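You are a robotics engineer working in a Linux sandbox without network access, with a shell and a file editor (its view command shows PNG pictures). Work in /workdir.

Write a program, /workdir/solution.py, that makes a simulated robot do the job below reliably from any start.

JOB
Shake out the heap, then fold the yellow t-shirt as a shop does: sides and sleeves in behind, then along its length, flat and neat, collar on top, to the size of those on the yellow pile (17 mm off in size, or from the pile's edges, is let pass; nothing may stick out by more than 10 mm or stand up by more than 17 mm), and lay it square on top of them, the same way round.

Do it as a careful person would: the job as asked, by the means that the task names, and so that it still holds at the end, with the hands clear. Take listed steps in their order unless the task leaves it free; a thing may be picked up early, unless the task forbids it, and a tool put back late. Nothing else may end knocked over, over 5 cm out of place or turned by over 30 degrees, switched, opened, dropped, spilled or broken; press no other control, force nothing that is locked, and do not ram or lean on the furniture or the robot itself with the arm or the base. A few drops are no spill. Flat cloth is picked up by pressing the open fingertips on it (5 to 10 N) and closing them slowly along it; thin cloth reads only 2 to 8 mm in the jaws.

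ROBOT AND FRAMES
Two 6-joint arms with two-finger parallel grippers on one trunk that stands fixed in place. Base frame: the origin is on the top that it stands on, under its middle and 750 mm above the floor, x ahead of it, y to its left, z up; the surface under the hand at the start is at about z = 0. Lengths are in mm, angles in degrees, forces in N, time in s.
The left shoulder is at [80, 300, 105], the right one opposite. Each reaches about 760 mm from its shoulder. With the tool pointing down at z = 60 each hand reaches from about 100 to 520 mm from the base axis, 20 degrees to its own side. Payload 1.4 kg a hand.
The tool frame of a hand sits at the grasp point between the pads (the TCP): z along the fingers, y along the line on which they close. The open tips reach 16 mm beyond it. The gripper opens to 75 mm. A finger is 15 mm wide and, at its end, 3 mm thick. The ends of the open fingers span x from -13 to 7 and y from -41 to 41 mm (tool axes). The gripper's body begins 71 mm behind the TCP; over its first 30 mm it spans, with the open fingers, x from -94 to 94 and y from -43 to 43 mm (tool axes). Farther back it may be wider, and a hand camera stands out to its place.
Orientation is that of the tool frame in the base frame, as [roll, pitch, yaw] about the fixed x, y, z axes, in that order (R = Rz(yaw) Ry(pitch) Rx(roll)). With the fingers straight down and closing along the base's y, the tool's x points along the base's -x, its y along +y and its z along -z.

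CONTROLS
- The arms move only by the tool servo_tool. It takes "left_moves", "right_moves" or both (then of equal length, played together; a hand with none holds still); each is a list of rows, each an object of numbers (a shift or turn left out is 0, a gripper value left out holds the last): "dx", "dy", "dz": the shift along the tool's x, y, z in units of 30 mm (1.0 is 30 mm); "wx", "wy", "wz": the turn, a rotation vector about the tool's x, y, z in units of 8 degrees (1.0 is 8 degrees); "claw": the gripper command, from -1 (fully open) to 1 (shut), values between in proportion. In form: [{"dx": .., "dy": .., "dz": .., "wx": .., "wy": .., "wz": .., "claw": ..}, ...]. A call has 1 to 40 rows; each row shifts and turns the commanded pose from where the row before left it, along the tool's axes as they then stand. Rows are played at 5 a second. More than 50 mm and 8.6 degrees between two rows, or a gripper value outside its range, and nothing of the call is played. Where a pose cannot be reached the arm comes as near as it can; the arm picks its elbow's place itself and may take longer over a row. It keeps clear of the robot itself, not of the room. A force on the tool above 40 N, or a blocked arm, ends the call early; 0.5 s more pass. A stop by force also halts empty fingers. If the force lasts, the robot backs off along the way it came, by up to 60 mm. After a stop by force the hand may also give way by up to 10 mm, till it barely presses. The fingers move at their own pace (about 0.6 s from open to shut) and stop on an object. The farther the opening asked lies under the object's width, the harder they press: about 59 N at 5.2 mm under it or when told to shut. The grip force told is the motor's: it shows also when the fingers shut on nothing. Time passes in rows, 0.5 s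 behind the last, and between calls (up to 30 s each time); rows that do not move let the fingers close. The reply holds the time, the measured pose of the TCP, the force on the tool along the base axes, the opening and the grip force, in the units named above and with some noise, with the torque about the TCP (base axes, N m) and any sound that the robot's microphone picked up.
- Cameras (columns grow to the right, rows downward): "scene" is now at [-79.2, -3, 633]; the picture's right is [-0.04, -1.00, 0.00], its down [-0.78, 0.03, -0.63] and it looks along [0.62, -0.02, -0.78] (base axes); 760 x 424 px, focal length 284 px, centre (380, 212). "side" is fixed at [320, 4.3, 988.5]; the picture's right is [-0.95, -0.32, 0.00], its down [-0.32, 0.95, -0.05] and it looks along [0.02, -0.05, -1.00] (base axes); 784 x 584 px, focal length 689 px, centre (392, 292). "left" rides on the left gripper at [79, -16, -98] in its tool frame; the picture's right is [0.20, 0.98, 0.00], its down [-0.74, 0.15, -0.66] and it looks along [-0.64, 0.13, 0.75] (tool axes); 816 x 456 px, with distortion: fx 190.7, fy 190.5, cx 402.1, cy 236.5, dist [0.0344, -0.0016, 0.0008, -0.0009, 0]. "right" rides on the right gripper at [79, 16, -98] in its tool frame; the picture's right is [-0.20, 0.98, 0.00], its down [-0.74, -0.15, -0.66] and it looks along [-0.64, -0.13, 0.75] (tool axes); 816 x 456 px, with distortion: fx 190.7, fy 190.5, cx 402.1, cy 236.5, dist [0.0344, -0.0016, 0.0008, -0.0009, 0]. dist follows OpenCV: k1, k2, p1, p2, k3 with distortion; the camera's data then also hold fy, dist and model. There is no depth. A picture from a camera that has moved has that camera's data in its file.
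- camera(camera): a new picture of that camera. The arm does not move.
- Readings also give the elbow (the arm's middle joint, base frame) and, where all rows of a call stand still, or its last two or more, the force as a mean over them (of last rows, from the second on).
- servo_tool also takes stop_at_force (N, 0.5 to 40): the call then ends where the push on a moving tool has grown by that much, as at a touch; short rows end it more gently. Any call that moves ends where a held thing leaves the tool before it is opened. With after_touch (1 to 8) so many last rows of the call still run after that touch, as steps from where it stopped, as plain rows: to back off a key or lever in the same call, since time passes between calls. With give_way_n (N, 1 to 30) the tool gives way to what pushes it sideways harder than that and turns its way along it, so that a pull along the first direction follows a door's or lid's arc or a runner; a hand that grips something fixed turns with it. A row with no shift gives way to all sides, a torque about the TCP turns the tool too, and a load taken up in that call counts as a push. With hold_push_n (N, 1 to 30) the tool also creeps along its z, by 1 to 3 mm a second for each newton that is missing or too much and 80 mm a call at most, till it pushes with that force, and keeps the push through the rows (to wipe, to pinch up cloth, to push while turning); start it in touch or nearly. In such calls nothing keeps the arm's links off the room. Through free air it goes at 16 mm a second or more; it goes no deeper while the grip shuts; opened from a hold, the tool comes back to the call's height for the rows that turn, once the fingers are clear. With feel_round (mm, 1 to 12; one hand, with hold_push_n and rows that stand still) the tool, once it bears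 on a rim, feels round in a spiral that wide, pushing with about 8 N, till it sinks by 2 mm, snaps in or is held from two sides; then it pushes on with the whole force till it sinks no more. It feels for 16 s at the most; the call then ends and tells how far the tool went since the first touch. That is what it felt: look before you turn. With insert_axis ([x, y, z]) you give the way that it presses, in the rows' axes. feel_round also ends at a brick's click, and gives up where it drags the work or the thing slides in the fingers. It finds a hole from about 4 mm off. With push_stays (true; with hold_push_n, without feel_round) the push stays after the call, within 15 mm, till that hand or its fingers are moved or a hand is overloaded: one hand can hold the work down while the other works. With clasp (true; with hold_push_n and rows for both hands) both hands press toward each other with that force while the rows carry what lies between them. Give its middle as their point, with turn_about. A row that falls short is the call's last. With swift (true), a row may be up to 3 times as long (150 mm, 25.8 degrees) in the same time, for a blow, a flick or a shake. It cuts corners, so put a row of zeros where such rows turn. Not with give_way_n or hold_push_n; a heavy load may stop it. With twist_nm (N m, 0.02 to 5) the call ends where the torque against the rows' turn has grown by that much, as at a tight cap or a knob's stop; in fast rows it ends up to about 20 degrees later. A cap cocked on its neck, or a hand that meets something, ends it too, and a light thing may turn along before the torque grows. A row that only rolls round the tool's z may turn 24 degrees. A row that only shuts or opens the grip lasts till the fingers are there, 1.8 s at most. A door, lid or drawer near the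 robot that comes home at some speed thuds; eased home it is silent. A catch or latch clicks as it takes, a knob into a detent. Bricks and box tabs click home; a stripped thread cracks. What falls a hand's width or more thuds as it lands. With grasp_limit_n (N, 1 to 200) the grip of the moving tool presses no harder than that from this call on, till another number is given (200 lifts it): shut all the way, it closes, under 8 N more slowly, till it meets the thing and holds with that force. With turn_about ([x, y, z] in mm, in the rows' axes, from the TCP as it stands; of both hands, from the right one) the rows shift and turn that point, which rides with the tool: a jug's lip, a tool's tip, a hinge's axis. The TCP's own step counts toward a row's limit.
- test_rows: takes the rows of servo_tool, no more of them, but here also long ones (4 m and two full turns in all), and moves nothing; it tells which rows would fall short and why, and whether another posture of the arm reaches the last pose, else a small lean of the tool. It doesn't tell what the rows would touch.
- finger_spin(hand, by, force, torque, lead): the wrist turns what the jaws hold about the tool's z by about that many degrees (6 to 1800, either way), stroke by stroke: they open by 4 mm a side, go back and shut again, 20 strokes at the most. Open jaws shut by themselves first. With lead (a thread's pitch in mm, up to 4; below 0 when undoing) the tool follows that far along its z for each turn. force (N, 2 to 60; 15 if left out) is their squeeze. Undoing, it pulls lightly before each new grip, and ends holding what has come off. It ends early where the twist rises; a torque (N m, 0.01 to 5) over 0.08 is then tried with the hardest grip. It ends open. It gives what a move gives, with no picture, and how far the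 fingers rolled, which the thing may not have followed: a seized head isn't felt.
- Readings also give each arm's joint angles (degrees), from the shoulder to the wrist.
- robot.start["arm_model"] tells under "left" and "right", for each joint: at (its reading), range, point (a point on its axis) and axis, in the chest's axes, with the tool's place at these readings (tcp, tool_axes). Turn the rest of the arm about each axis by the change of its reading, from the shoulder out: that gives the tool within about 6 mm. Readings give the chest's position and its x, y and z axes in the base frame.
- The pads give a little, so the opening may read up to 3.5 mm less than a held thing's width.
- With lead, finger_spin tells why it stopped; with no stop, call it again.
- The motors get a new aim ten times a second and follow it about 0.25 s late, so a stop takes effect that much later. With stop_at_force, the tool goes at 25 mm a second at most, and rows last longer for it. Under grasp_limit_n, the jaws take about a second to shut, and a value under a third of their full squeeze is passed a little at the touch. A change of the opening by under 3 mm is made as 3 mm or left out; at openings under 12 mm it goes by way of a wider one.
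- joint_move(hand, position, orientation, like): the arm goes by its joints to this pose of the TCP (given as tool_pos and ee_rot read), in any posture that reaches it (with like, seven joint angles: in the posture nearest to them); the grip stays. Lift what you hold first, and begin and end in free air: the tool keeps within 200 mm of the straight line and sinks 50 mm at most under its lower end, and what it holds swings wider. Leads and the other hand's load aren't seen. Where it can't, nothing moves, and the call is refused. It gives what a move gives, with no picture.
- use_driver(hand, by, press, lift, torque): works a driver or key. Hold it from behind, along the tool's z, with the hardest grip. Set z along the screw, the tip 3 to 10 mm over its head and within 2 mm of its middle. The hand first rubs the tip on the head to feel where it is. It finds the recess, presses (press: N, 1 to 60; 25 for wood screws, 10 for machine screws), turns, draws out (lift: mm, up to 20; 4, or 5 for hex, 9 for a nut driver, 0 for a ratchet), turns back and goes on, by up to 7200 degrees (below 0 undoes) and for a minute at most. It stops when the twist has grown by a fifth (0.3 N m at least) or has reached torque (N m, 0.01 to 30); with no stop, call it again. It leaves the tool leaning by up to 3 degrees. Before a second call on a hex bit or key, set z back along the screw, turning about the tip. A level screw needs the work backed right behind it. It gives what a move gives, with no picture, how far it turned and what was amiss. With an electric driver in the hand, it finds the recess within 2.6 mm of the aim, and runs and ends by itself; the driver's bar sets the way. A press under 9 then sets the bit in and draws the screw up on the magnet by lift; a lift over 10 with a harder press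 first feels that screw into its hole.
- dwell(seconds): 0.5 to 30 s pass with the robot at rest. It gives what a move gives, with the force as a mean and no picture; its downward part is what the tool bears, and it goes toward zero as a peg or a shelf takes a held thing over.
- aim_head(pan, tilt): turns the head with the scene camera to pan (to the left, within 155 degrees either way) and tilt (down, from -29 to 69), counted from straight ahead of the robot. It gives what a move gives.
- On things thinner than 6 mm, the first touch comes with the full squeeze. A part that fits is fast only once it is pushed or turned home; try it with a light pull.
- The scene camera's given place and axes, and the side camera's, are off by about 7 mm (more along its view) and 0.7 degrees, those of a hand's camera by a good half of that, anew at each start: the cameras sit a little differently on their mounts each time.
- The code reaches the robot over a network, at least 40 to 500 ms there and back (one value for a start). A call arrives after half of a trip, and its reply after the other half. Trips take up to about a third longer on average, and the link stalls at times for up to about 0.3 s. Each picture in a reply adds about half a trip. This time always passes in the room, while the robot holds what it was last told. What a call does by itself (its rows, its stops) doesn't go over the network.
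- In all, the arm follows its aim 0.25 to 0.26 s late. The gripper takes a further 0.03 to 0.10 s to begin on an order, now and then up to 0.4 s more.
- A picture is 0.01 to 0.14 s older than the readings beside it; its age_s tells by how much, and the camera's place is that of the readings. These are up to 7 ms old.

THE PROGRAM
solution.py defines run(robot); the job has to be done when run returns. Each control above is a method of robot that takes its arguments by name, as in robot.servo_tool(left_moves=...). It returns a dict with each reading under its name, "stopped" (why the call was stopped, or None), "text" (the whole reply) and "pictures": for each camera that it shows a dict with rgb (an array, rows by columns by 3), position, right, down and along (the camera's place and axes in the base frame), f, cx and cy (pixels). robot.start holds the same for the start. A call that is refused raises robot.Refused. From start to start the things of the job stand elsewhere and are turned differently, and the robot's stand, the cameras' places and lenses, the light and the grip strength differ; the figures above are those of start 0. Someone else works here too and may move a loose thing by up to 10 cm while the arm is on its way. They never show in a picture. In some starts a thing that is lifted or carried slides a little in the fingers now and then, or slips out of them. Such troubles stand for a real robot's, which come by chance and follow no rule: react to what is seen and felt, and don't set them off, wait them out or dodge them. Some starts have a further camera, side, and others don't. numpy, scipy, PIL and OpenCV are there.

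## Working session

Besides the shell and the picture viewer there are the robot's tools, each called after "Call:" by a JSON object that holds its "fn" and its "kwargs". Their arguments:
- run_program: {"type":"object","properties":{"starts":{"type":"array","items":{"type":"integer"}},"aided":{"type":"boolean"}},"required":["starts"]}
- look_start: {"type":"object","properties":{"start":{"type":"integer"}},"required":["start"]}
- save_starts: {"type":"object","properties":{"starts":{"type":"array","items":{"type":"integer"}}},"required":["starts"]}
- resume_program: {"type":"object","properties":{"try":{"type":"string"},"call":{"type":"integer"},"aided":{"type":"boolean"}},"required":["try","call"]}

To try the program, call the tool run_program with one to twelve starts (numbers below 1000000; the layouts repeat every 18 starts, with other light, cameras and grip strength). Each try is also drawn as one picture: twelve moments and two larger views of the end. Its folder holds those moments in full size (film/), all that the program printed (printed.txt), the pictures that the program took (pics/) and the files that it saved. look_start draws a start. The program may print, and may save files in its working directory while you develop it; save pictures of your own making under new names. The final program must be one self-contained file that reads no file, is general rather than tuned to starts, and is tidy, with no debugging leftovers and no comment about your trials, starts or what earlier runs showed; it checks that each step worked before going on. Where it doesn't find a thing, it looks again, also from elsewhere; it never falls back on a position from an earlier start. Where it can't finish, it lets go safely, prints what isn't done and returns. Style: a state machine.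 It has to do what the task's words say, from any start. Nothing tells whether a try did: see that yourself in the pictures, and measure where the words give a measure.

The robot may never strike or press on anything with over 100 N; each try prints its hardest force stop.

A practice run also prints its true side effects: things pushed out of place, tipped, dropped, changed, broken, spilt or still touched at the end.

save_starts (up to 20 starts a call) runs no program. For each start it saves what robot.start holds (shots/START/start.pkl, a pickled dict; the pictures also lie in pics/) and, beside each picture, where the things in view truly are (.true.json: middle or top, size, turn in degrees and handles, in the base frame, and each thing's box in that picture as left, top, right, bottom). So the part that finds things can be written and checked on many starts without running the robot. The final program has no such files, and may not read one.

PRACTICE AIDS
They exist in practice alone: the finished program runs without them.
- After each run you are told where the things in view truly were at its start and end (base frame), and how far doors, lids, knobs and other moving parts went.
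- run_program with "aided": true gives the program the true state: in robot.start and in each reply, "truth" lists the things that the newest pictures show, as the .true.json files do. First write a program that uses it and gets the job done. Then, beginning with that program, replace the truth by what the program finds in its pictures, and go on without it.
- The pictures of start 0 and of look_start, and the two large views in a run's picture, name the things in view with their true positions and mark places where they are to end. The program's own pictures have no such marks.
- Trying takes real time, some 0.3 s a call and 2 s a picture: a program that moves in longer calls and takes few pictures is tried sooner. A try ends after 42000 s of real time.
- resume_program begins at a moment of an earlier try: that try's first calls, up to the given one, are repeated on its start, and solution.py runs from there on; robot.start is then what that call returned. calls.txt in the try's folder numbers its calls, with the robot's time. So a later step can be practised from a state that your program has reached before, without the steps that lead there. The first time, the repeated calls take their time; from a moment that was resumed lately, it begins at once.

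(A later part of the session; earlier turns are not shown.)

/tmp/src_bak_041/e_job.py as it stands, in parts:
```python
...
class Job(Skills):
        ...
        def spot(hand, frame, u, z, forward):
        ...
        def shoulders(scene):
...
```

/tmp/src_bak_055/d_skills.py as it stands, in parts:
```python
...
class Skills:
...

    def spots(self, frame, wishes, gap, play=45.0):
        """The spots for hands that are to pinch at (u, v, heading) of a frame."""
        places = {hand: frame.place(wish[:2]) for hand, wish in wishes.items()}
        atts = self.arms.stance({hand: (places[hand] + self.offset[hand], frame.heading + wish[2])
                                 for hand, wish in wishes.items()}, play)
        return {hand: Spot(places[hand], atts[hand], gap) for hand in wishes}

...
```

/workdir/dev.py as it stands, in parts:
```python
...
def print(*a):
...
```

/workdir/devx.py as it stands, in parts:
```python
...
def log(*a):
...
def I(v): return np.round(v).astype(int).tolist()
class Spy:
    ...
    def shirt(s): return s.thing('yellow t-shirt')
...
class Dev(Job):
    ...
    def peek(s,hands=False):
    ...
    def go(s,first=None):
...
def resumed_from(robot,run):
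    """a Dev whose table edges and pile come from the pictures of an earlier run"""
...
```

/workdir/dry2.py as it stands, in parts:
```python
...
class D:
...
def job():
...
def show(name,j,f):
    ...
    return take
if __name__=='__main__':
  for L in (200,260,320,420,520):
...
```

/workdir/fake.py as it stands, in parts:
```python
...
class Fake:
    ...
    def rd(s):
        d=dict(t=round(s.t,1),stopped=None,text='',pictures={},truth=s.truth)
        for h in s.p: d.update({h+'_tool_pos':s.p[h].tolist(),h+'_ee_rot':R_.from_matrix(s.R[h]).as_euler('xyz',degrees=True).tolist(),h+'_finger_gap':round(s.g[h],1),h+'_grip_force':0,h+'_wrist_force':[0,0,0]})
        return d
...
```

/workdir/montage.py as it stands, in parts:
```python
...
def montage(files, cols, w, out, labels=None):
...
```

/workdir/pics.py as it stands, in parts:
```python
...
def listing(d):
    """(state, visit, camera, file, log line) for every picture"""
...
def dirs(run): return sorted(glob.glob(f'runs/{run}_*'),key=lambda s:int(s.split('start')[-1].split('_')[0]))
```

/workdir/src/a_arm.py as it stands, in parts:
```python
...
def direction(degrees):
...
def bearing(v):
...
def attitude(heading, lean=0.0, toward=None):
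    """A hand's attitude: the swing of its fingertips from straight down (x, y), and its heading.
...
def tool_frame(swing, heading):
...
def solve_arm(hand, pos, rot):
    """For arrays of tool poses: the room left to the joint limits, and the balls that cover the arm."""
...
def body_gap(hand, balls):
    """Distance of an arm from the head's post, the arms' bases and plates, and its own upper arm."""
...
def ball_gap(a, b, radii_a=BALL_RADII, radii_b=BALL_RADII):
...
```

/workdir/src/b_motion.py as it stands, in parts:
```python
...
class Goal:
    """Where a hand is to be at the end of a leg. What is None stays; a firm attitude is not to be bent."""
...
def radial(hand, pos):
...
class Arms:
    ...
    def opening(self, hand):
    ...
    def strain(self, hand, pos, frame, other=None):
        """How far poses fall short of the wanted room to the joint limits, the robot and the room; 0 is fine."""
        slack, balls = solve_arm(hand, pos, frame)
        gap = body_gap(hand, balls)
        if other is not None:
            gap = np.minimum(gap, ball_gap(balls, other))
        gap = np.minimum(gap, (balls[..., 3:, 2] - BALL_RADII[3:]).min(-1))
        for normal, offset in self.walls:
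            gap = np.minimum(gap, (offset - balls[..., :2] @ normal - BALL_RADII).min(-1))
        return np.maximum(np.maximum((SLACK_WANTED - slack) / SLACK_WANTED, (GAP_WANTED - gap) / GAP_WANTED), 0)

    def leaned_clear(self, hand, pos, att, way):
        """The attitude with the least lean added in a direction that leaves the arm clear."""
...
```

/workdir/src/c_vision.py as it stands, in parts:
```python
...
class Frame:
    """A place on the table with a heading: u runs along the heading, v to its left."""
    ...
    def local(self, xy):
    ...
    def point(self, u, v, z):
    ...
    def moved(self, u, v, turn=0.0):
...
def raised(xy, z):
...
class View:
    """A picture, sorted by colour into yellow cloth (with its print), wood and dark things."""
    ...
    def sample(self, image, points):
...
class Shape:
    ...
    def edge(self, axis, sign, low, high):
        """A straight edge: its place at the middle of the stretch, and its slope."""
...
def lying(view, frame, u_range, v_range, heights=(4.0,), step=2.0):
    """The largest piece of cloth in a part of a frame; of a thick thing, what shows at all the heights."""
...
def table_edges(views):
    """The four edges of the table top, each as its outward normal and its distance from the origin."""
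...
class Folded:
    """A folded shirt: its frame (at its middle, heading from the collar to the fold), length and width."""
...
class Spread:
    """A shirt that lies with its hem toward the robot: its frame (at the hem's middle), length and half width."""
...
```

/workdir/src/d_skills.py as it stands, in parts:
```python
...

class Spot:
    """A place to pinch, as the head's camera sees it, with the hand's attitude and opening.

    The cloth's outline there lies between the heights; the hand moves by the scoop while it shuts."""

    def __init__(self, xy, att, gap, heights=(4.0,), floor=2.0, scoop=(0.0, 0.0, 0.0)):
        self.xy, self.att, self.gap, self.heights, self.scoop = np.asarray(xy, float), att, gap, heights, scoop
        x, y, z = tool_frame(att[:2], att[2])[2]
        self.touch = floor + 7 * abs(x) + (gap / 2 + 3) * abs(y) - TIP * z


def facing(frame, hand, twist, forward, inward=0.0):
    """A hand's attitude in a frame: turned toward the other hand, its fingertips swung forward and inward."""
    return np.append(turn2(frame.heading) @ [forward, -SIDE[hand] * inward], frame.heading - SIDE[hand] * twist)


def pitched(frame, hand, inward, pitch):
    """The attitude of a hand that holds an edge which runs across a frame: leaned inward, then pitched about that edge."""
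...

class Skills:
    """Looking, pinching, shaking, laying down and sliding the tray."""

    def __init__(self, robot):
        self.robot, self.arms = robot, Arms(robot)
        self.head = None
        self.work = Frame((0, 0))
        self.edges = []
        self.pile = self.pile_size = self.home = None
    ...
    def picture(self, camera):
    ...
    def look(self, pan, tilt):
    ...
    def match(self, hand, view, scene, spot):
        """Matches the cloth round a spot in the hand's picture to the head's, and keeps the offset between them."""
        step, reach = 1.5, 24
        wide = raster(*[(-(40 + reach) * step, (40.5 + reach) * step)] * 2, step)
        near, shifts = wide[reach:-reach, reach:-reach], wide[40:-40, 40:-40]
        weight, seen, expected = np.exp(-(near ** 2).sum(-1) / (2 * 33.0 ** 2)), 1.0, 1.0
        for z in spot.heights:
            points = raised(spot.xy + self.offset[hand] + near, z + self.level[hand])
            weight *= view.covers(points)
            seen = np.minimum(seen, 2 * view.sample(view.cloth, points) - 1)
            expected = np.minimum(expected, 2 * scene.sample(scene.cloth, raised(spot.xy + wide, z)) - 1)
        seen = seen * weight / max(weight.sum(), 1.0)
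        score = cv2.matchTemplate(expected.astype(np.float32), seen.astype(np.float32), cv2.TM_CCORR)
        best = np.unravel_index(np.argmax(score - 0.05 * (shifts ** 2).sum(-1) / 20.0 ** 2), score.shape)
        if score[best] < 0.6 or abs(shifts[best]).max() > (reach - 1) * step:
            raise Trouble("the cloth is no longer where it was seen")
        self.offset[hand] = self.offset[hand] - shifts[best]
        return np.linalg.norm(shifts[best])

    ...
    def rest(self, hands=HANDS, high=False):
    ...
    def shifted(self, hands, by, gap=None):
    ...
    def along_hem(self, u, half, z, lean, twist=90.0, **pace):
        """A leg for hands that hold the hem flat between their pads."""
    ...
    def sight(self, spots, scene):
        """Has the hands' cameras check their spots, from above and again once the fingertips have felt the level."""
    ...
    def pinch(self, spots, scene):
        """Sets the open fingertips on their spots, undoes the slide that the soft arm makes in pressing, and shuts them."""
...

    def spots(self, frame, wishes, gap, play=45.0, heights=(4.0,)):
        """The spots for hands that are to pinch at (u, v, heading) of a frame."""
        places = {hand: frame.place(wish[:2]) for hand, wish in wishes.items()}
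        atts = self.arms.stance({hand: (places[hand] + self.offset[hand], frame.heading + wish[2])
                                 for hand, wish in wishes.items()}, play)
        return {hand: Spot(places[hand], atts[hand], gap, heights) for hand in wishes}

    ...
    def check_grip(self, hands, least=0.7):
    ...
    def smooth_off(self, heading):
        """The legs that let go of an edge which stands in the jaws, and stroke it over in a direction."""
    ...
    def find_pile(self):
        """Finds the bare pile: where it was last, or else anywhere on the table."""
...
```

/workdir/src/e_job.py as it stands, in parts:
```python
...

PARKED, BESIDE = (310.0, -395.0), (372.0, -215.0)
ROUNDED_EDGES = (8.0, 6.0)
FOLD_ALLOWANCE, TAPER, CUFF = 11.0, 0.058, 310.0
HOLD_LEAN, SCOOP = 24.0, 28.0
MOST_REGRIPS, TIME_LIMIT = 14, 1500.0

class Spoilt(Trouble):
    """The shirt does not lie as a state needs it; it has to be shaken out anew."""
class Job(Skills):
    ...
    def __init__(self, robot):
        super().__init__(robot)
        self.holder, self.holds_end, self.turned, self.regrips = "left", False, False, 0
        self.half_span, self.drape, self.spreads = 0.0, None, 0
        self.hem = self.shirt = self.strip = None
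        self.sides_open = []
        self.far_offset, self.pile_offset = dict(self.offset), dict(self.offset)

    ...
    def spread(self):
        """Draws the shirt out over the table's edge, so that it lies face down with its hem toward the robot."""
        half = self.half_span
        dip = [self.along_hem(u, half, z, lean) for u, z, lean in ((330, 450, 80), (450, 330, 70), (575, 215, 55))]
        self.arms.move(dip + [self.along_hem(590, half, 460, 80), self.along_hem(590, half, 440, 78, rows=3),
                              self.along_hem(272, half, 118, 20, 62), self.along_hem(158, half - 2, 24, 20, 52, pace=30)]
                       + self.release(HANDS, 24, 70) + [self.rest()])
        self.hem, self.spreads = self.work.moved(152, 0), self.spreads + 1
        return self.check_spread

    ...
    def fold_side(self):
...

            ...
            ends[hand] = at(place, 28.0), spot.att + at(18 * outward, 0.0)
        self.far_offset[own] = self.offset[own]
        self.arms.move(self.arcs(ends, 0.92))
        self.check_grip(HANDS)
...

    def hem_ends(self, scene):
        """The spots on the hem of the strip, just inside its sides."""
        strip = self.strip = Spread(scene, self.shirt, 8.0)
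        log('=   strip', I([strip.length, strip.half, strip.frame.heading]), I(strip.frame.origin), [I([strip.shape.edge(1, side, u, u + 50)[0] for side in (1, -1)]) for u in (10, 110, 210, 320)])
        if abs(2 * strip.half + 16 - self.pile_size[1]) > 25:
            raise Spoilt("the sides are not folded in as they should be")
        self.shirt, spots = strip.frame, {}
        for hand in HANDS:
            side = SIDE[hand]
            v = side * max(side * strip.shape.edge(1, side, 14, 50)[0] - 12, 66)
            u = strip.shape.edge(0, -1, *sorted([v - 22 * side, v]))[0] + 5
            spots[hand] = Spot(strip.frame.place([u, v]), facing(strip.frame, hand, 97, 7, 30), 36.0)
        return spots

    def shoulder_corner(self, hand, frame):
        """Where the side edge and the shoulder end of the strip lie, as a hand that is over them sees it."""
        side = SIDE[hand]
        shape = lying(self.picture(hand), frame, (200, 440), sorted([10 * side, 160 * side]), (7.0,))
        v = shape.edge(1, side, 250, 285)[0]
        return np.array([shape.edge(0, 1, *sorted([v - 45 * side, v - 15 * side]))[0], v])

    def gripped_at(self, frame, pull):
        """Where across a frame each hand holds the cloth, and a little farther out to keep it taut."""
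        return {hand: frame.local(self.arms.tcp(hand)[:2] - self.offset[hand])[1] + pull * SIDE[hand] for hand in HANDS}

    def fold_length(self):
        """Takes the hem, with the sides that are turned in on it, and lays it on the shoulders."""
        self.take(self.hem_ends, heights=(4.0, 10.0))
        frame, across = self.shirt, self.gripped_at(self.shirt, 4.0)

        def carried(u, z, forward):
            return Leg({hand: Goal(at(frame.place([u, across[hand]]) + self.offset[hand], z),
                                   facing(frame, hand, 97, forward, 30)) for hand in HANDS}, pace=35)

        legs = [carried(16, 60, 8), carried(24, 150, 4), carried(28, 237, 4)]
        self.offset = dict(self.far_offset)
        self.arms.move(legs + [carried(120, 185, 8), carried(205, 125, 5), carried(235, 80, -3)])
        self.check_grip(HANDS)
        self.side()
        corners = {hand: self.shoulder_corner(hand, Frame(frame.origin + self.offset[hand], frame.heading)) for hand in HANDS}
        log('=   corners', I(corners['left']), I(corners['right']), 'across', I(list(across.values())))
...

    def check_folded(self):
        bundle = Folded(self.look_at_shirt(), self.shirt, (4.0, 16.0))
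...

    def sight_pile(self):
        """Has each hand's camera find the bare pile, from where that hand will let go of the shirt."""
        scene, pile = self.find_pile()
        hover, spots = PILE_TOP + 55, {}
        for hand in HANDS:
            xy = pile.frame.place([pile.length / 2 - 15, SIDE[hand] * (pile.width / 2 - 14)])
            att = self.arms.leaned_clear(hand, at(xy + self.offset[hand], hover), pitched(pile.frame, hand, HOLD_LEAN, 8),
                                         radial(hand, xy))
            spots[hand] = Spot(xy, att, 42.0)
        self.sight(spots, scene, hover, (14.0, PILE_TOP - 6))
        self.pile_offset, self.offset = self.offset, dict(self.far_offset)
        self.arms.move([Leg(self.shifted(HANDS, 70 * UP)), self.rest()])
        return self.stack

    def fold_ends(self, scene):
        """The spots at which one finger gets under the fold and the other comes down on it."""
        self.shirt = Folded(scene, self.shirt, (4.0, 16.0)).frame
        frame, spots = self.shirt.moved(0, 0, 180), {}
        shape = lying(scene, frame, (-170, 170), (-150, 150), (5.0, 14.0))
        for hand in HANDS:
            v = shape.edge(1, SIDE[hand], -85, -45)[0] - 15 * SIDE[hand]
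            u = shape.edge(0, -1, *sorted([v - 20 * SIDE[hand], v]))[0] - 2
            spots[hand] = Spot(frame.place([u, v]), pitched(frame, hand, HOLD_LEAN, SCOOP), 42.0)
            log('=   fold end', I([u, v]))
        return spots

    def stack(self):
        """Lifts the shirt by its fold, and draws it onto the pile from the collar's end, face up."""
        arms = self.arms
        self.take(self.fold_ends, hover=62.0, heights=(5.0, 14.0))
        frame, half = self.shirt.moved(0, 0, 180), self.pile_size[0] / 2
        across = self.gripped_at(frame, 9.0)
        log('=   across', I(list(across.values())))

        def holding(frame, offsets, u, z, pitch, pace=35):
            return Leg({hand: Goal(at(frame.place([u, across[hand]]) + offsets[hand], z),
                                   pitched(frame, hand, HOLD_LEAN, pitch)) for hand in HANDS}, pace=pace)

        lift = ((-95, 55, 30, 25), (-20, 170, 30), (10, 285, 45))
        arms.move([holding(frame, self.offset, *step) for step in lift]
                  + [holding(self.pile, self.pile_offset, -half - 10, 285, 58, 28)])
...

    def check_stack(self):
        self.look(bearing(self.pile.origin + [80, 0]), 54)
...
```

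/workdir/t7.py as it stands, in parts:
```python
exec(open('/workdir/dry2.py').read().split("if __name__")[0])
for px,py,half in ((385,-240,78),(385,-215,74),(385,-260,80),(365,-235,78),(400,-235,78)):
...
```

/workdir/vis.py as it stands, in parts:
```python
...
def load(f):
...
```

View /workdir/v/a.png

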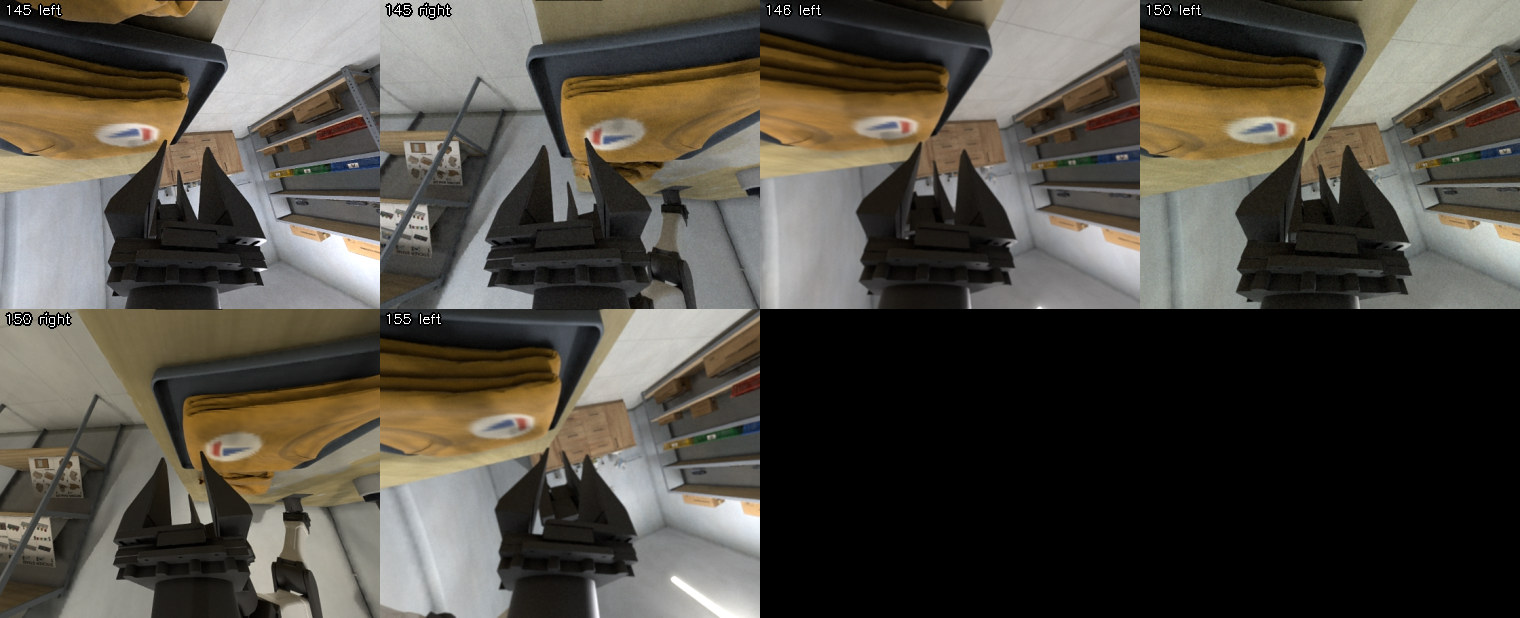

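```bash
cd /workdir && python - <<'E'
p='src/d_skills.py'; s=open(p).read()
a=s.index('class Spot:'); b=s.index('def facing(')
s=s[:a]+'''class Spot:
    """A place to pinch, as the head's camera sees it, with the hand's attitude and opening.

    The outline round the focus, which lies between the heights, guides the hand; it moves by the scoop as it shuts."""

    def __init__(self, xy, att, gap, heights=(4.0,), floor=2.0, focus=None, scoop=(0.0, 0.0, 0.0)):
        self.xy, self.att, self.gap, self.heights, self.scoop = xy, att, gap, heights, scoop
        self.focus = xy if focus is None else focus
        x, y, z = tool_frame(att[:2], att[2])[2]
        self.touch = floor + 7 * abs(x) + (gap / 2 + 3) * abs(y) - TIP * z


'''+s[b:]
s=s.replace('''raised(spot.xy + self.offset[hand] + near, z + self.level[hand])''','''raised(spot.focus + self.offset[hand] + near, z + self.level[hand])''')
s=s.replace('''view.sample(view.cloth, points) - 1)''','''view.sample(view.cloth & ~view.print, points) - 1)''')
s=s.replace('''scene.sample(scene.cloth, raised(spot.xy + wide, z)) - 1)''','''scene.sample(scene.cloth & ~scene.print, raised(spot.focus + wide, z)) - 1)''')
s=s.replace('''class Skills:''','''def lean_apart(half):
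    """How far two hands that face each other have to lean, at half that distance, to leave each other room."""
    return float(np.clip(30 + 0.7 * (68 - half), 24, 40))


class Skills:''')
open(p,'w').write(s)

p='src/e_job.py'; s=open(p).read()
s=s.replace("HOLD_LEAN, SCOOP = 24.0, 28.0","SCOOP_PITCH, SCOOP_GAP, SCOOP_START, SCOOP_END = 32.0, 64.0, -14.0, 28.0")
s=s.replace("FOLD_ALLOWANCE, TAPER, CUFF = 11.0, 0.058, 310.0","FOLD_ALLOWANCE, TAPER, CUFF = 10.0, 0.036, 310.0")
s=s.replace("self.far_offset, self.pile_offset = dict(self.offset), dict(self.offset)","self.on_pile = {}")
s=s.replace("        self.far_offset[own] = self.offset[own]\n","")
a=s.index('    def hem_ends'); b=s.index('    def check_folded')
s=s[:a]+'''    def hem_ends(self, scene):
        """The spots on the hem of the strip, in the middle of the sides that are turned in on it."""
        strip = self.strip = Spread(scene, self.shirt, 8.0)
        log('=   strip', I([strip.length, strip.half, strip.frame.heading]), I(strip.frame.origin), [I([strip.shape.edge(1, side, u, u + 50)[0] for side in (1, -1)]) for u in (10, 110, 210, 320)])
        if abs(2 * strip.half + 10 - self.pile_size[1]) > 25:
            raise Spoilt("the sides are not folded in as they should be")
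        self.shirt, wishes = strip.frame, {}
        for hand in HANDS:
            side = SIDE[hand]
            v = side * max(side * strip.shape.edge(1, side, 14, 50)[0] - 22, 58)
            wishes[hand] = (strip.shape.edge(0, -1, *sorted([v - 22 * side, v]))[0] + 7, v, -90 * side)
        return self.spots(strip.frame, wishes, 38.0, heights=(4.0, 10.0))

    def shoulder_corner(self, hand, frame, guess):
        """Where the shoulder end and the side edge of the strip lie, as a hand that is over them sees it."""
        side = SIDE[hand]
        shape = lying(self.picture(hand), frame, (guess - 130, guess + 100), sorted([10 * side, 160 * side]),
                      (7.0 + self.level[hand],))
        v = shape.edge(1, side, guess - 110, guess - 60)[0]
        return np.array([shape.edge(0, 1, *sorted([v - 45 * side, v - 15 * side]))[0], v])

    def fold_length(self):
        """Takes the hem, with the sides that are turned in on it, and lays it on the shoulders."""
        spots, arms = self.take(self.hem_ends, 2.3), self.arms
        frames = {hand: Frame(self.shirt.origin + self.offset[hand], self.shirt.heading) for hand in HANDS}
        across = {hand: frames[hand].local(arms.tcp(hand))[1] + 3 * SIDE[hand] for hand in HANDS}
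        atts = {hand: facing(self.shirt, hand, 100, 0, lean_apart(np.ptp(list(across.values())) / 2) + 3) for hand in HANDS}
        shift, end = 0.0, 318.0

        def carried(u, z, atts=atts):
            return Leg({hand: Goal(frames[hand].point(u, across[hand] + shift, z + self.level[hand]), atts[hand])
                        for hand in HANDS}, pace=35)

        legs = [carried(16, 60, {hand: spots[hand].att for hand in HANDS}), carried(24, 150), carried(28, 222),
                carried(105, 208), carried(175, 165), carried(220, 120)]
        for way_on in (((-52, 100), (-24, 72)), ((0, 46),)):
            arms.move(legs)
            self.check_grip(HANDS)
            self.side()
            corners = np.array([self.shoulder_corner(hand, frames[hand], end) for hand in HANDS])
            log('=   corners', I(corners), 'across', I(list(across.values())))
            end, shift = np.clip(corners[:, 0].mean() - 12, 255, 385), np.clip(corners[:, 1].mean(), -15, 15)
            legs = [carried(end + u, z) for u, z in way_on]
        arms.move(legs + self.smooth_off(self.shirt.heading) + [self.rest()])
        self.shirt = self.shirt.moved(end - 80, 0, 180)
        return self.check_folded

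'''+s[b:]
a=s.index('    def sight_pile'); b=s.index('    def check_stack')
s=s[:a]+'''    def sight_pile(self):
        """Has each hand find the bare pile by its print, from where that hand will let go of the shirt."""
        scene, pile = self.find_pile()
        middle, spots = pile.shape.marks[:, 0].mean(), {}
        for hand in HANDS:
            xy = pile.frame.place([middle + 10, SIDE[hand] * 68])
            att = self.arms.leaned_clear(hand, at(xy + self.offset[hand], PILE_TOP + 50), pitched(pile.frame, hand, 28, 10),
                                         radial(hand, xy))
            spots[hand] = Spot(xy, att, 60.0, (PILE_TOP,), PILE_TOP - 2, pile.frame.place([middle, SIDE[hand] * 22]))
        on_table = dict(self.offset), dict(self.level)
        self.sight(spots, scene)
        self.on_pile = {hand: (Frame(pile.frame.origin + self.offset[hand], pile.frame.heading), self.level[hand]) for hand in HANDS}
        self.offset, self.level = on_table
        self.arms.move([Leg(self.shifted(HANDS, 90 * UP)), self.rest()])
        return self.stack

    def fold_ends(self, scene):
        """The spots from which one finger scoops the fold up against the other, which comes down behind it."""
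        self.shirt = Folded(scene, self.shirt, (4.0, 16.0)).frame
        frame, spots = self.shirt.moved(0, 0, 180), {}
        shape = lying(scene, frame, (-170, 170), (-150, 150), (5.0, 14.0))
        across = {hand: SIDE[hand] * max(SIDE[hand] * shape.edge(1, SIDE[hand], -85, -45)[0] - 24, 58) for hand in HANDS}
        self.lean = lean_apart(np.ptp(list(across.values())) / 2)
        ahead, down = direction(SCOOP_PITCH)
        scoop = at((SCOOP_END - SCOOP_START - ahead * SCOOP_GAP / 2) * direction(frame.heading), -down * (SCOOP_GAP / 2 - 5))
        for hand, v in across.items():
            nose = shape.edge(0, -1, *sorted([v - 20 * SIDE[hand], v + 5 * SIDE[hand]]))[0]
            place = frame.place([nose + SCOOP_START + ahead * SCOOP_GAP / 2 - down * TIP, v])
            spots[hand] = Spot(place, pitched(frame, hand, self.lean, SCOOP_PITCH), SCOOP_GAP, (5.0, 14.0), 0.0,
                               frame.place([nose + 10, v + 8 * SIDE[hand]]), scoop)
            log('=   fold end', I([nose, v]))
        return spots

    def stack(self):
        """Lifts the shirt by its fold, and draws it onto the pile from the collar's end, face up."""
        arms, half = self.arms, self.pile_size[0] / 2
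        self.take(self.fold_ends)
        self.peek(True)
        on_table = {hand: (Frame(self.shirt.origin + self.offset[hand], self.shirt.heading + 180), self.level[hand]) for hand in HANDS}
        across = {hand: on_table[hand][0].local(arms.tcp(hand))[1] + 7 * SIDE[hand] for hand in HANDS}
        log('=   across', I(list(across.values())))

        def holding(places, u, z, pitch, pace=35):
            return Leg({hand: Goal(frame.point(u, across[hand], z + level), pitched(frame, hand, self.lean, pitch))
                        for hand, (frame, level) in places.items()}, pace=pace)

        lift = ((-80, 55, 30, 25), (-10, 165, 30), (15, 275, 45))
        arms.move([holding(on_table, *step) for step in lift] + [holding(self.on_pile, -half - 10, 275, 58, 28)])
        self.check_grip(HANDS)
        self.look(bearing(self.pile.origin + [80, 0]), 54)
        self.side()
        way_down = ((-half - 5, 245, 52, 18), (-half + 60, 222, 42, 25), (0, 180, 28, 30), (half - 82, 122, 15, 30),
                    (half - 53, 82, 12, 15))
        arms.move([holding(self.on_pile, *step) for step in way_down])
        self.check_grip(HANDS)
        self.peek(True)
        arms.move(self.smooth_off(self.pile.heading) + [self.rest(high=True)])
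        return self.check_stack

'''+s[b:]
s=s.replace('''self.along_hem(272, half, 118, 20, 62), self.along_hem(158, half - 2, 24, 20, 52, pace=30)]''','''self.along_hem(244, half, 118, 20, 62), self.along_hem(128, half - 2, 24, 20, 48, pace=30)]''')
s=s.replace("self.work.moved(152, 0), self.spreads + 1","self.work.moved(122, 0), self.spreads + 1")
s=s.replace("self.hem = self.shirt = self.strip = None","self.hem = self.shirt = self.strip = self.lean = None")
open(p,'w').write(s)
E
cat > /tmp/r4.py <<'E'
exec(open('/workdir/dry2.py').read().split("if __name__")[0])
import fake
class Floor(Fake):
    floor=14.
    def rd(s):
        d=super().rd()
        for h in s.p:
            f=s.floor[h] if isinstance(s.floor,dict) else s.floor
            d[h+'_tool_pos'][2]=max(d[h+'_tool_pos'][2],f)
        return d
Fake=Floor
def prep(j):
    j.side=lambda:None; j.peek=lambda *a:None; j.look=lambda *a:None; j.picture=lambda *a:None; j.match=lambda *a:0
    pr=j.press
    def press(spots):
        j.robot.floor={h:spots[h].touch if h in spots else 0 for h in HANDS}; g=pr(spots); j.robot.floor=0; return g
    j.press=press
    mv=j.arms.move
    def move(legs,**k): mv(legs,**k); notes.append(str([I(j.arms.att[h]) for h in HANDS]).replace(' ',''))
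    if VERB: j.arms.move=move
VERB=0
if __name__=='__main__':
 for hx,hy,off in ((120,12,((3,-20),(0,-10))),(120,0,((0,0),(0,0))),(112,-10,((-12,-8),(-10,8))),(135,0,((5,10),(5,-10)))):
    j=job(); prep(j); j.pile=Frame((375,-232),1); j.pile_size=np.array([227,187.]); j.shirt=Frame((hx,hy),1)
    j.offset={h:np.array(o,float) for h,o in zip(HANDS,off)}
    def take(f,*a):
        sp=j.spots(j.shirt,{h:(7,SIDE[h]*61,-90*SIDE[h]) for h in HANDS},38.); notes.append(str([I(s.att) for s in sp.values()])); j.pinch(sp,None); return sp
    j.take=take; j.shoulder_corner=lambda h,f,g:np.array([330,92*SIDE[h]])
    show('len',j,j.fold_length)
    j.find_pile=lambda:(None,D(frame=j.pile,shape=D(marks=np.array([[45,0]]))))
    j.offset={h:np.array(o,float) for h,o in zip(HANDS,off)}
    show('sight',j,j.sight_pile)
    j.shirt=Frame((hx+230,5),181)
    g=globals(); g['Folded']=lambda sc,f,h:D(frame=f); g['lying']=lambda *a:D(edge=lambda ax,sg,*k:[88*sg if ax else -108])
    j.take=lambda f,*a:j.pinch(f(None),None)
    show('stack',j,j.stack)
 j=job(); prep(j); j.arms.gap=dict(left=0.,right=0.); j.arms.move([j.along_hem(420,146,490,82)]); j.half_span=146; show('spread',j,j.spread)
E
python /tmp/r4.py
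```

```text
len 16.2s [[7, -19, -69], [-16, 42, 111]] STRAIN 0.58 [right 4/5 [128, -59, 8, -16, 42, 111] slack 21 body 24] STRAIN 0.58 [right 0/4 [128, -59, 8, -16, 42, 111] slack 21 body 24]
sight 8.1s
stack 20.4s
len 16.4s [[9, -18, -64], [-14, 37, 111]]
sight 8.1s
stack 20.4s STRAIN 1.08 [left 26/27 [246, 67, 63, 26, -30, -99] slack 32 body 98] STRAIN 1.08 [left 50/51 [246, 67, 63, 26, -30, -99] slack 32 body 98] STRAIN 1.08 [left 56/57 [246, 67, 63, 26, -30, -99] slack 32 body 98] STRAIN 1.08 [left 50/51 [246, 67, 63, 26, -30, -99] slack 32 body 98] STRAIN 0.74 [left 0/5 [246, 67, 63, 26, -30, -99] slack 32 body 98] STRAIN 0.45 [left 1/5 [246, 67, 22, 29, -34, -99] slack 20 body 66]
len 17.8s [[-31, -32, -134], [7, 19, 71]] STRAIN 0.56 [left 4/5 [106, 43, 9, -31, -32, -134] slack 31 body 36] [right 4/5 [110, -63, 11, 7, 19, 71] slack 35 body 10] STRAIN 0.56 [left 0/4 [106, 43, 9, -31, -32, -134] slack 31 body 36] [right 0/4 [110, -63, 11, 7, 19, 71] slack 35 body 10]
sight 8.7s
stack 7.1s STRAIN 0.64 [left 27/28 [226, 59, 63, 23, -26, -99] slack 37 body 87] STRAIN 0.64 [left 53/54 [226, 59, 63, 23, -26, -99] slack 37 body 87] STRAIN 0.64 [left 57/58 [226, 59, 63, 23, -26, -99] slack 37 body 87] STRAIN 0.64 [left 51/52 [226, 59, 63, 23, -26, -99] slack 37 body 87] STRAIN 0.92 [left 2/5 [226, 59, 48, 26, -30, -99] slack 29 body 75] STRAIN 0.67 STRAIN 1.34 [right 42/43 [243, -297, 275, 60, 39, 62] slack -2 body 81] TROUBLE no clear way for the arm
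len 16.0s [[2, -20, -84], [-7, 34, 101]]
sight 8.1s
stack 20.2s STRAIN 0.81 [left 25/26 [266, 77, 63, 25, -30, -99] slack 32 body 109] STRAIN 0.81 [left 39/40 [266, 77, 63, 25, -30, -99] slack 32 body 109] STRAIN 0.81 [left 48/49 [266, 77, 63, 25, -30, -99] slack 32 body 109] STRAIN 0.81 [left 39/40 [266, 77, 63, 25, -30, -99] slack 32 body 109] STRAIN 0.48 [left 0/5 [266, 77, 63, 25, -30, -99] slack 32 body 109]
spread 10.6s
```

```bash
cd /workdir && cat > /tmp/k2.py <<'E'
exec(open('/tmp/r4.py').read().split("if __name__")[0])
j=job(); A=j.arms; F=Frame((0,0),1)
for z in (63,22,8):
  B={}
  for h in HANDS:
    att=pitched(F,h,32.8,32); fr=tool_frame(att[:2],att[2]); sl,B[h]=solve_arm(h,np.array([246,5+64*SIDE[h],z]),fr)
    print(h,z,I(att),sl,body_gap(h,B[h]),I(B[h][3:,2]-BALL_RADII[3:]),A.strain(h,np.array([246,5+64*SIDE[h],z]),fr))
  print(ball_gap(B['left'],B['right']))
E
python /tmp/k2.py
```

```text
Traceback (most recent call last):
  File "/tmp/k2.py", line 1, in <module>
    exec(open('/tmp/r4.py').read().split("if __name__")[0])
    ~~~~^^^^^^^^^^^^^^^^^^^^^^^^^^^^^^^^^^^^^^^^^^^^^^^^^^^
  File "<string>", line 1
    exec(open('/workdir/dry2.py').read().split("
                                               ^
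SyntaxError: unterminated string literal (detected at line 1)
```

```bash
cd /workdir && sed -i "1s/.*/exec(open('\/tmp\/r4.py').read().split('VERB=0')[0]); VERB=0/" /tmp/k2.py && python /tmp/k2.py
```

```text
left 63 [29, -34, -99] 26.887858377515613 91.80642725852752 [155, 106, 153, 74, 122, 161, 204, 199, 256, 264, 279, 225, 143] 1.8786037519738525
right 63 [28, 35, 101] 27.984249687784825 96.66412619897164 [155, 106, 153, 74, 122, 161, 204, 199, 257, 266, 282, 227, 144] 0.0
26.138957487088057
left 22 [29, -34, -99] 20.090891635872367 65.08153495207793 [114, 65, 112, 33, 81, 120, 163, 158, 232, 256, 289, 231, 147] 0.5451549678092817
right 22 [28, 35, 101] 21.342640205320464 70.47708750850893 [114, 65, 112, 33, 81, 120, 163, 158, 233, 258, 291, 233, 147] 0.0
26.138957487087985
left 8 [29, -34, -99] 18.08888551541287 56.82314375762519 [100, 51, 98, 19, 67, 106, 149, 144, 224, 254, 292, 233, 148] 0.0
right 8 [28, 35, 101] 19.39859260119232 62.46127780248341 [100, 51, 98, 19, 67, 106, 149, 144, 225, 255, 294, 235, 148] 0.0
26.138957487088128
```

```bash
cd /workdir && cat > /tmp/w.py <<'E'
import sys; sys.path.insert(0,'/workdir')
exec(open('/workdir/devx.py').read())
from pics import *
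ims=[];lab=[];seen=set()
for run in ('055','046'):
  for d in dirs(run):
    n=int(d.split('start')[-1])
    if n%18 in seen: continue
    seen.add(n%18)
    L=[e for e in listing(d) if e[0]=='survey']
    ed=table_edges([View(load(e[3])) for e in L])
    print(n%18,n,[(round(bearing(e[0])),round(e[1])) for e in ed])
    ims.append(load(L[0][3])['rgb'][...,::-1]); lab.append(str(n%18))
montage(ims,4,400,'v/a.png',lab)
E
python /tmp/w.py
```

```text
0 144 [(0, 571), (90, 485), (180, 193), (-90, 894)]
1 145 [(0, 505), (90, 473), (180, 255), (-90, 894)]
2 146 [(0, 509), (90, 527), (180, 253), (-90, 859)]
3 147 [(0, 551), (90, 775), (180, 211), (-90, 766)]
4 148 [(0, 540), (90, 535), (180, 211), (-90, 859)]
5 149 [(0, 509), (90, 617), (180, 249), (-90, 757)]
6 150 [(0, 559), (90, 473), (180, 203), (-90, 894)]
7 151 [(-1, 497), (89, 420), (179, 258), (-91, 896)]
8 152 [(0, 565), (90, 431), (180, 211), (-90, 894)]
9 153 [(1, 506), (91, 429), (-179, 264), (-89, 896)]
10 154 [(1, 567), (91, 895), (-179, 199), (-89, 715)]
11 155 [(0, 547), (90, 575), (180, 205), (-90, 797)]
12 138 [(0, 551), (90, 672), (180, 203), (-90, 709)]
13 139 [(-1, 544), (89, 432), (179, 187), (-91, 895)]
16 142 [(0, 587), (90, 449), (180, 191), (-90, 894)]
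```

View /workdir/v/a.png

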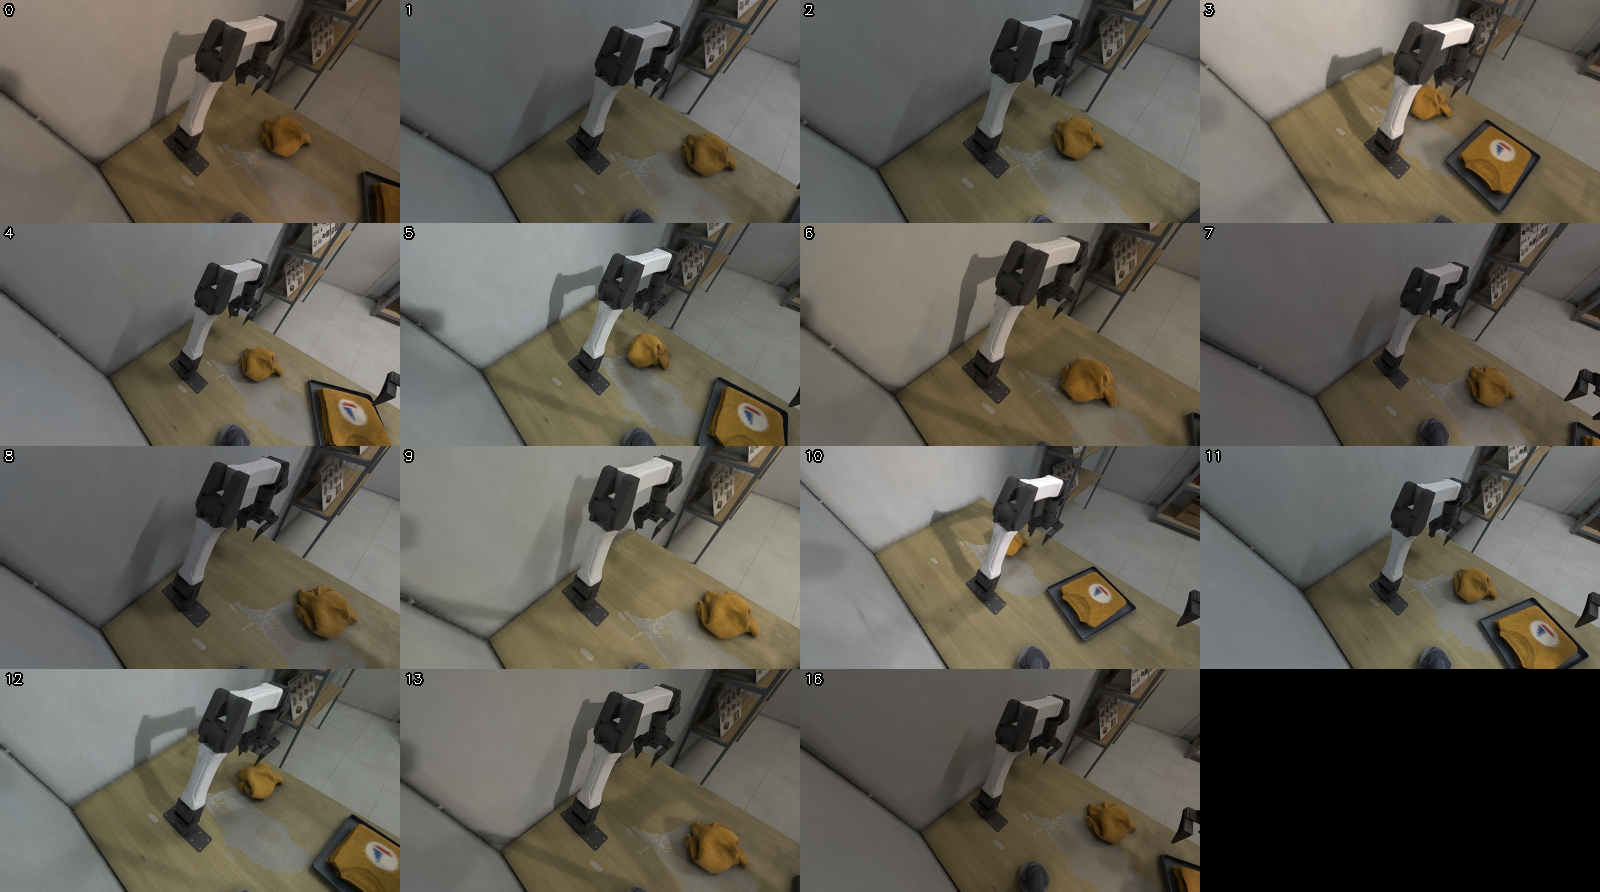

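```bash
cd /workdir && cat > /tmp/k3.py <<'E'
exec(open('/tmp/r4.py').read().split('VERB=0')[0]); VERB=0
j=job(); A=j.arms; F=Frame((0,0),0)
for x,y,z in ((240,-300,275),(255,-300,275),(270,-300,275),(240,-300,245)):
  print(x,y,z)
  for inw in (20,33):
    o=[]
    for p in (-20,0,20,40,50,60,70,80):
      att=pitched(F,'right',inw,p); fr=tool_frame(att[:2],att[2]); sl,B=solve_arm('right',np.array([x,y,z]),fr); o.append(f'p{p}:{sl:.0f}/{body_gap("right",B):.0f}')
    print('  inw',inw,*o)
E
python /tmp/k3.py
```

```text
240 -300 275
  inw 20 p-20:-43/14 p0:-28/73 p20:-11/114 p40:6/121 p50:14/115 p60:11/110 p70:6/63 p80:1/9
  inw 33 p-20:-46/12 p0:-33/58 p20:-21/83 p40:-15/101 p50:-28/94 p60:-47/82 p70:-46/65 p80:-51/53
255 -300 275
  inw 20 p-20:-43/11 p0:-27/75 p20:-9/123 p40:9/130 p50:18/124 p60:17/120 p70:17/112 p80:11/98
  inw 33 p-20:-46/10 p0:-32/61 p20:-19/92 p40:-8/115 p50:-16/111 p60:-26/85 p70:-40/67 p80:-61/67
270 -300 275
  inw 20 p-20:-44/7 p0:-27/76 p20:-8/128 p40:11/140 p50:20/134 p60:20/131 p70:21/120 p80:13/98
  inw 33 p-20:-47/7 p0:-32/64 p20:-16/99 p40:-3/128 p50:-7/121 p60:-12/94 p70:-15/69 p80:-9/44
240 -300 245
  inw 20 p-20:-34/46 p0:-20/88 p20:-5/104 p40:10/98 p50:15/92 p60:11/88 p70:6/62 p80:1/8
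  inw 33 p-20:-38/42 p0:-26/74 p20:-15/96 p40:-15/98 p50:-28/85 p60:-47/69 p70:-46/51 p80:-45/38
```

```bash
cd /workdir && python - <<'E'
p='src/e_job.py'; s=open(p).read()
s=s.replace('''        self.shirt, wishes = strip.frame, {}
        for hand in HANDS:
            side = SIDE[hand]
            v = side * max(side * strip.shape.edge(1, side, 14, 50)[0] - 22, 58)
            wishes[hand] = (strip.shape.edge(0, -1, *sorted([v - 22 * side, v]))[0] + 7, v, -90 * side)
        return self.spots(strip.frame, wishes, 38.0, heights=(4.0, 10.0))
''','''        self.shirt, spots = strip.frame, {}
        for hand, v in self.inside_edges(strip.shape, 14, 50, 20.0).items():
            u = strip.shape.edge(0, -1, *sorted([v - 24 * SIDE[hand], v]))[0] + 10
            att = attitude(strip.frame.heading - 108 * SIDE[hand], self.lean + 2)
            spots[hand] = Spot(strip.frame.place([u, v]), att, 38.0, (4.0, 10.0))
        return spots
''')
s=s.replace('''    def hem_ends(self, scene):''','''    def inside_edges(self, shape, low, high, inset):
        """The places across a shape, so far inside its side edges, for two hands that face each other; sets their lean."""
        across = {hand: SIDE[hand] * max(SIDE[hand] * shape.edge(1, SIDE[hand], low, high)[0] - inset, 60) for hand in HANDS}
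        self.lean = np.clip(30 + 0.7 * (68 - (across["left"] - across["right"]) / 2), 26, 38)
        return across

    def hem_ends(self, scene):''')
s=s.replace("atts = {hand: facing(self.shirt, hand, 100, 0, lean_apart(np.ptp(list(across.values())) / 2) + 3) for hand in HANDS}","atts = {hand: facing(self.shirt, hand, 97, 0, self.lean) for hand in HANDS}")
s=s.replace("shift, end = 0.0, 318.0","shift, end = 0.0, 346.0")
s=s.replace('''carried(24, 150), carried(28, 222),
                carried(105, 208), carried(175, 165), carried(220, 120)]''','''carried(28, 140), carried(42, 212),
                carried(130, 208), carried(200, 165), carried(247, 120)]''')
s=s.replace("- 12, 255, 385)","- 12, 280, 400)")
s=s.replace('''        across = {hand: SIDE[hand] * max(SIDE[hand] * shape.edge(1, SIDE[hand], -85, -45)[0] - 24, 58) for hand in HANDS}
        self.lean = lean_apart(np.ptp(list(across.values())) / 2)
''','')
s=s.replace("for hand, v in across.items():\n            nose","for hand, v in self.inside_edges(shape, -85, -45, 24.0).items():\n            nose")
s=s.replace('''            return Leg({hand: Goal(frame.point(u, across[hand], z + level), pitched(frame, hand, self.lean, pitch))
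''','''            aslant = ASLANT if places is self.on_pile else 0.0
            return Leg({hand: Goal(frame.point(u, across[hand], z + level),
                                   pitched(frame, hand, self.lean - 3 + SIDE[hand] * aslant, pitch))
''')
s=s.replace("pitched(pile.frame, hand, 28, 10)","pitched(pile.frame, hand, 30 + SIDE[hand] * ASLANT, 10)")
s=s.replace("MOST_REGRIPS,","ASLANT = 9.0\nMOST_REGRIPS,",1)
s=s.replace("(372.0, -215.0)","(380.0, -215.0)")
open(p,'w').write(s)
p='src/d_skills.py'; s=open(p).read()
a=s.index('def lean_apart'); b=s.index('class Skills:')
s=s[:a]+s[b:]
s=s.replace('''    def spots(self, frame, wishes, gap, play=45.0, heights=(4.0,)):''','''    def spots(self, frame, wishes, gap, play=45.0):''').replace("Spot(places[hand], atts[hand], gap, heights) for","Spot(places[hand], atts[hand], gap) for")
open(p,'w').write(s)
s=open('/tmp/r4.py').read()
a=s.index('    def take(f,*a):'); b=s.index('    j.take=take;')
s=s[:a]+'''    globals()['Spread']=lambda sc,f,h:D(frame=f,length=430,half=88,shape=D(edge=lambda ax,sg,*k:[82*sg if ax else 0]))
    def take(f,*a):
        sp=f(None); j.pinch(sp,None); return sp
'''+s[b:]
s=s.replace('[330,92','[358,92').replace('hx+230','hx+272').replace('(375,-232)','(380,-232)')
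open('/tmp/r4.py','w').write(s)
E
python /tmp/r4.py
```

```text
len 16.8s STRAIN 0.77 STRAIN 0.77 STRAIN 0.77 STRAIN 0.77 STRAIN 0.78
sight 8.3s
stack 19.4s
len 16.6s STRAIN 0.80 [left 30/31 [129, 62, 49, -12, -30, -107] slack 37 body 52] STRAIN 0.80 [left 35/36 [129, 62, 49, -12, -30, -107] slack 37 body 52] STRAIN 0.80 [left 39/40 [129, 62, 49, -12, -30, -107] slack 37 body 52] STRAIN 0.80 [left 35/36 [129, 62, 49, -12, -30, -107] slack 37 body 52] STRAIN 0.50 [left 0/5 [129, 62, 49, -12, -30, -107] slack 37 body 52]
sight 8.3s
stack 19.4s
len 17.8s STRAIN 1.11 [left 32/33 [109, 44, 49, -12, -30, -107] slack 37 body 28] STRAIN 1.11 [left 37/38 [109, 44, 49, -12, -30, -107] slack 37 body 28] STRAIN 1.11 [left 40/41 [109, 44, 49, -12, -30, -107] slack 37 body 28] STRAIN 1.11 [left 36/37 [109, 44, 49, -12, -30, -107] slack 37 body 28] STRAIN 1.11 [left 0/5 [109, 44, 49, -12, -30, -107] slack 37 body 28] [right 4/5 [113, -64, 10, -11, 39, 109] slack 19 body 4] STRAIN 0.77 [left 0/4 [109, 44, 9, -11, -35, -107] slack 26 body 8] [right 0/4 [113, -64, 10, -11, 39, 109] slack 19 body 4]
sight 9.3s
stack 19.8s STRAIN 0.64 STRAIN 0.64 STRAIN 0.64 STRAIN 0.64
len 16.2s
sight 8.3s
stack 19.4s
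spread 10.6s
```

```bash
cd /workdir && sed -i 's/gap = np.minimum(gap, (offset - balls\[..., :2\] @ normal - BALL_RADII).min(-1))/gap = np.minimum(gap, (offset - balls[..., :2] @ normal - np.minimum(BALL_RADII, 56)).min(-1))/' src/b_motion.py && python /tmp/r4.py; grep -H "^= spread" runs/055_start1{45,49,51,53,55}/log.txt; grep -B6 "^= spread" runs/055_start153/log.txt | cut -c1-200
cat > solution.py <<'E'
exec(open('/workdir/devx.py').read())
@guarded
def run(robot):
    j=resumed_from(robot,'055_start153'); j.limit=420; j.max_troubles=2; j.stop_at='return_tray'; j.half_span=146; j.go('spread')
E
```

```text
len 16.6s STRAIN 0.55 [left 30/31 [132, 54, 49, -11, -35, -107] slack 33 body 46]
sight 8.3s
stack 19.4s
len 16.6s
sight 8.3s
stack 19.4s
len 17.8s STRAIN 1.11 STRAIN 1.11 STRAIN 1.11 STRAIN 1.11 STRAIN 0.90 [left 4/5 [109, 44, 9, -11, -35, -107] slack 26 body 8] [right 4/5 [113, -64, 10, -11, 39, 109] slack 19 body 4] STRAIN 0.77 [left 0/4 [109, 44, 9, -11, -35, -107] slack 26 body 8] [right 0/4 [113, -64, 10, -11, 39, 109] slack 19 body 4]
sight 9.3s
stack 19.8s
len 16.2s STRAIN 0.58 [left 28/29 [149, 72, 49, -11, -35, -107] slack 33 body 57]
sight 8.3s
stack 19.2s
spread 10.4s
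runs/055_start145/log.txt:= spread t=106.1 #60
runs/055_start149/log.txt:= spread t=155.9 #88
runs/055_start151/log.txt:= spread t=231.1 #127
runs/055_start153/log.txt:= spread t=152.0 #79
runs/055_start155/log.txt:= spread t=171.7 #88
=   hem half 142
 #76 [2119s t=148.9]    | l14 [420,143,486] e[0,-3,-4] a[82,0,-90] F[-2,2,-5] g2.2/55 | r14 [419,-143,486] e[-1,3,-4] a[82,0,90] F[0,0,-1] g2.1/41
 #77 [2134s t=150.5]    | l4 [423,143,487] e[3,-3,-3] a[82,0,-90] F[-1,0,-2] g2.2/55 | r4 [422,-143,487] e[2,3,-3] a[82,0,90] F[-2,-1,-2] g2.1/41
 #78 [2145s t=152.0] aim_head  
 #79 [2148s t=] camera scene  [[417,-151,503],[413,152,497],[431,158,155],[392,-146,156]] n[420,22,100] open 0.15 top 507.0
=   hang area 99k print 6390 at [22, 199] depths [359, 377, 404, 401, 386, 371] half 146 tilt/dep/w/over/mid [-12, 387, 270, 66, 32]
= spread t=152.0 #79
```

Call:
{"fn": "resume_program", "kwargs": {"try": "055_start153", "call": 79, "aided": true}}

```text
start 153: the program ran to its end; ended at 275 s after 54 calls; force stops 0; side effects: none; picture: runs/056_start153/film.png
truly, at the start (base frame, mm): yellow t-shirt middle [366.0, -91.0, 33.0], its own corners (two of the hem, then the upper outer ends) [[386.0, -76.0, 1.0], [365.0, -124.0, 2.0], [380.0, -182.0, 1.0], [329.0, -33.0, 1.0]], the middle of its top edge [362.0, -118.0, 69.0], 18% lying open; folded yellow t-shirt middle [294.0, -420.0, 35.0], turned 78.0 degrees; folded yellow t-shirt middle [295.0, -410.0, 14.0], turned 76.0 degrees; stock tray middle [294.0, -417.0, 11.0], turned 77.0 degrees
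truly, at the end (base frame, mm): yellow t-shirt middle [365.0, -13.0, 14.0], its own corners (two of the hem, then the upper outer ends) [[484.0, -33.0, 18.0], [449.0, 29.0, 4.0], [379.0, -59.0, 14.0], [405.0, -50.0, 21.0]], the middle of its top edge [463.0, 12.0, 2.0], 25% lying open; folded yellow t-shirt middle [294.0, -420.0, 35.0], turned 78.0 degrees; folded yellow t-shirt middle [295.0, -410.0, 14.0], turned 76.0 degrees; stock tray middle [294.0, -417.0, 11.0], turned 77.0 degrees
fetch_tray: the tray's rim is not where it was seen
```

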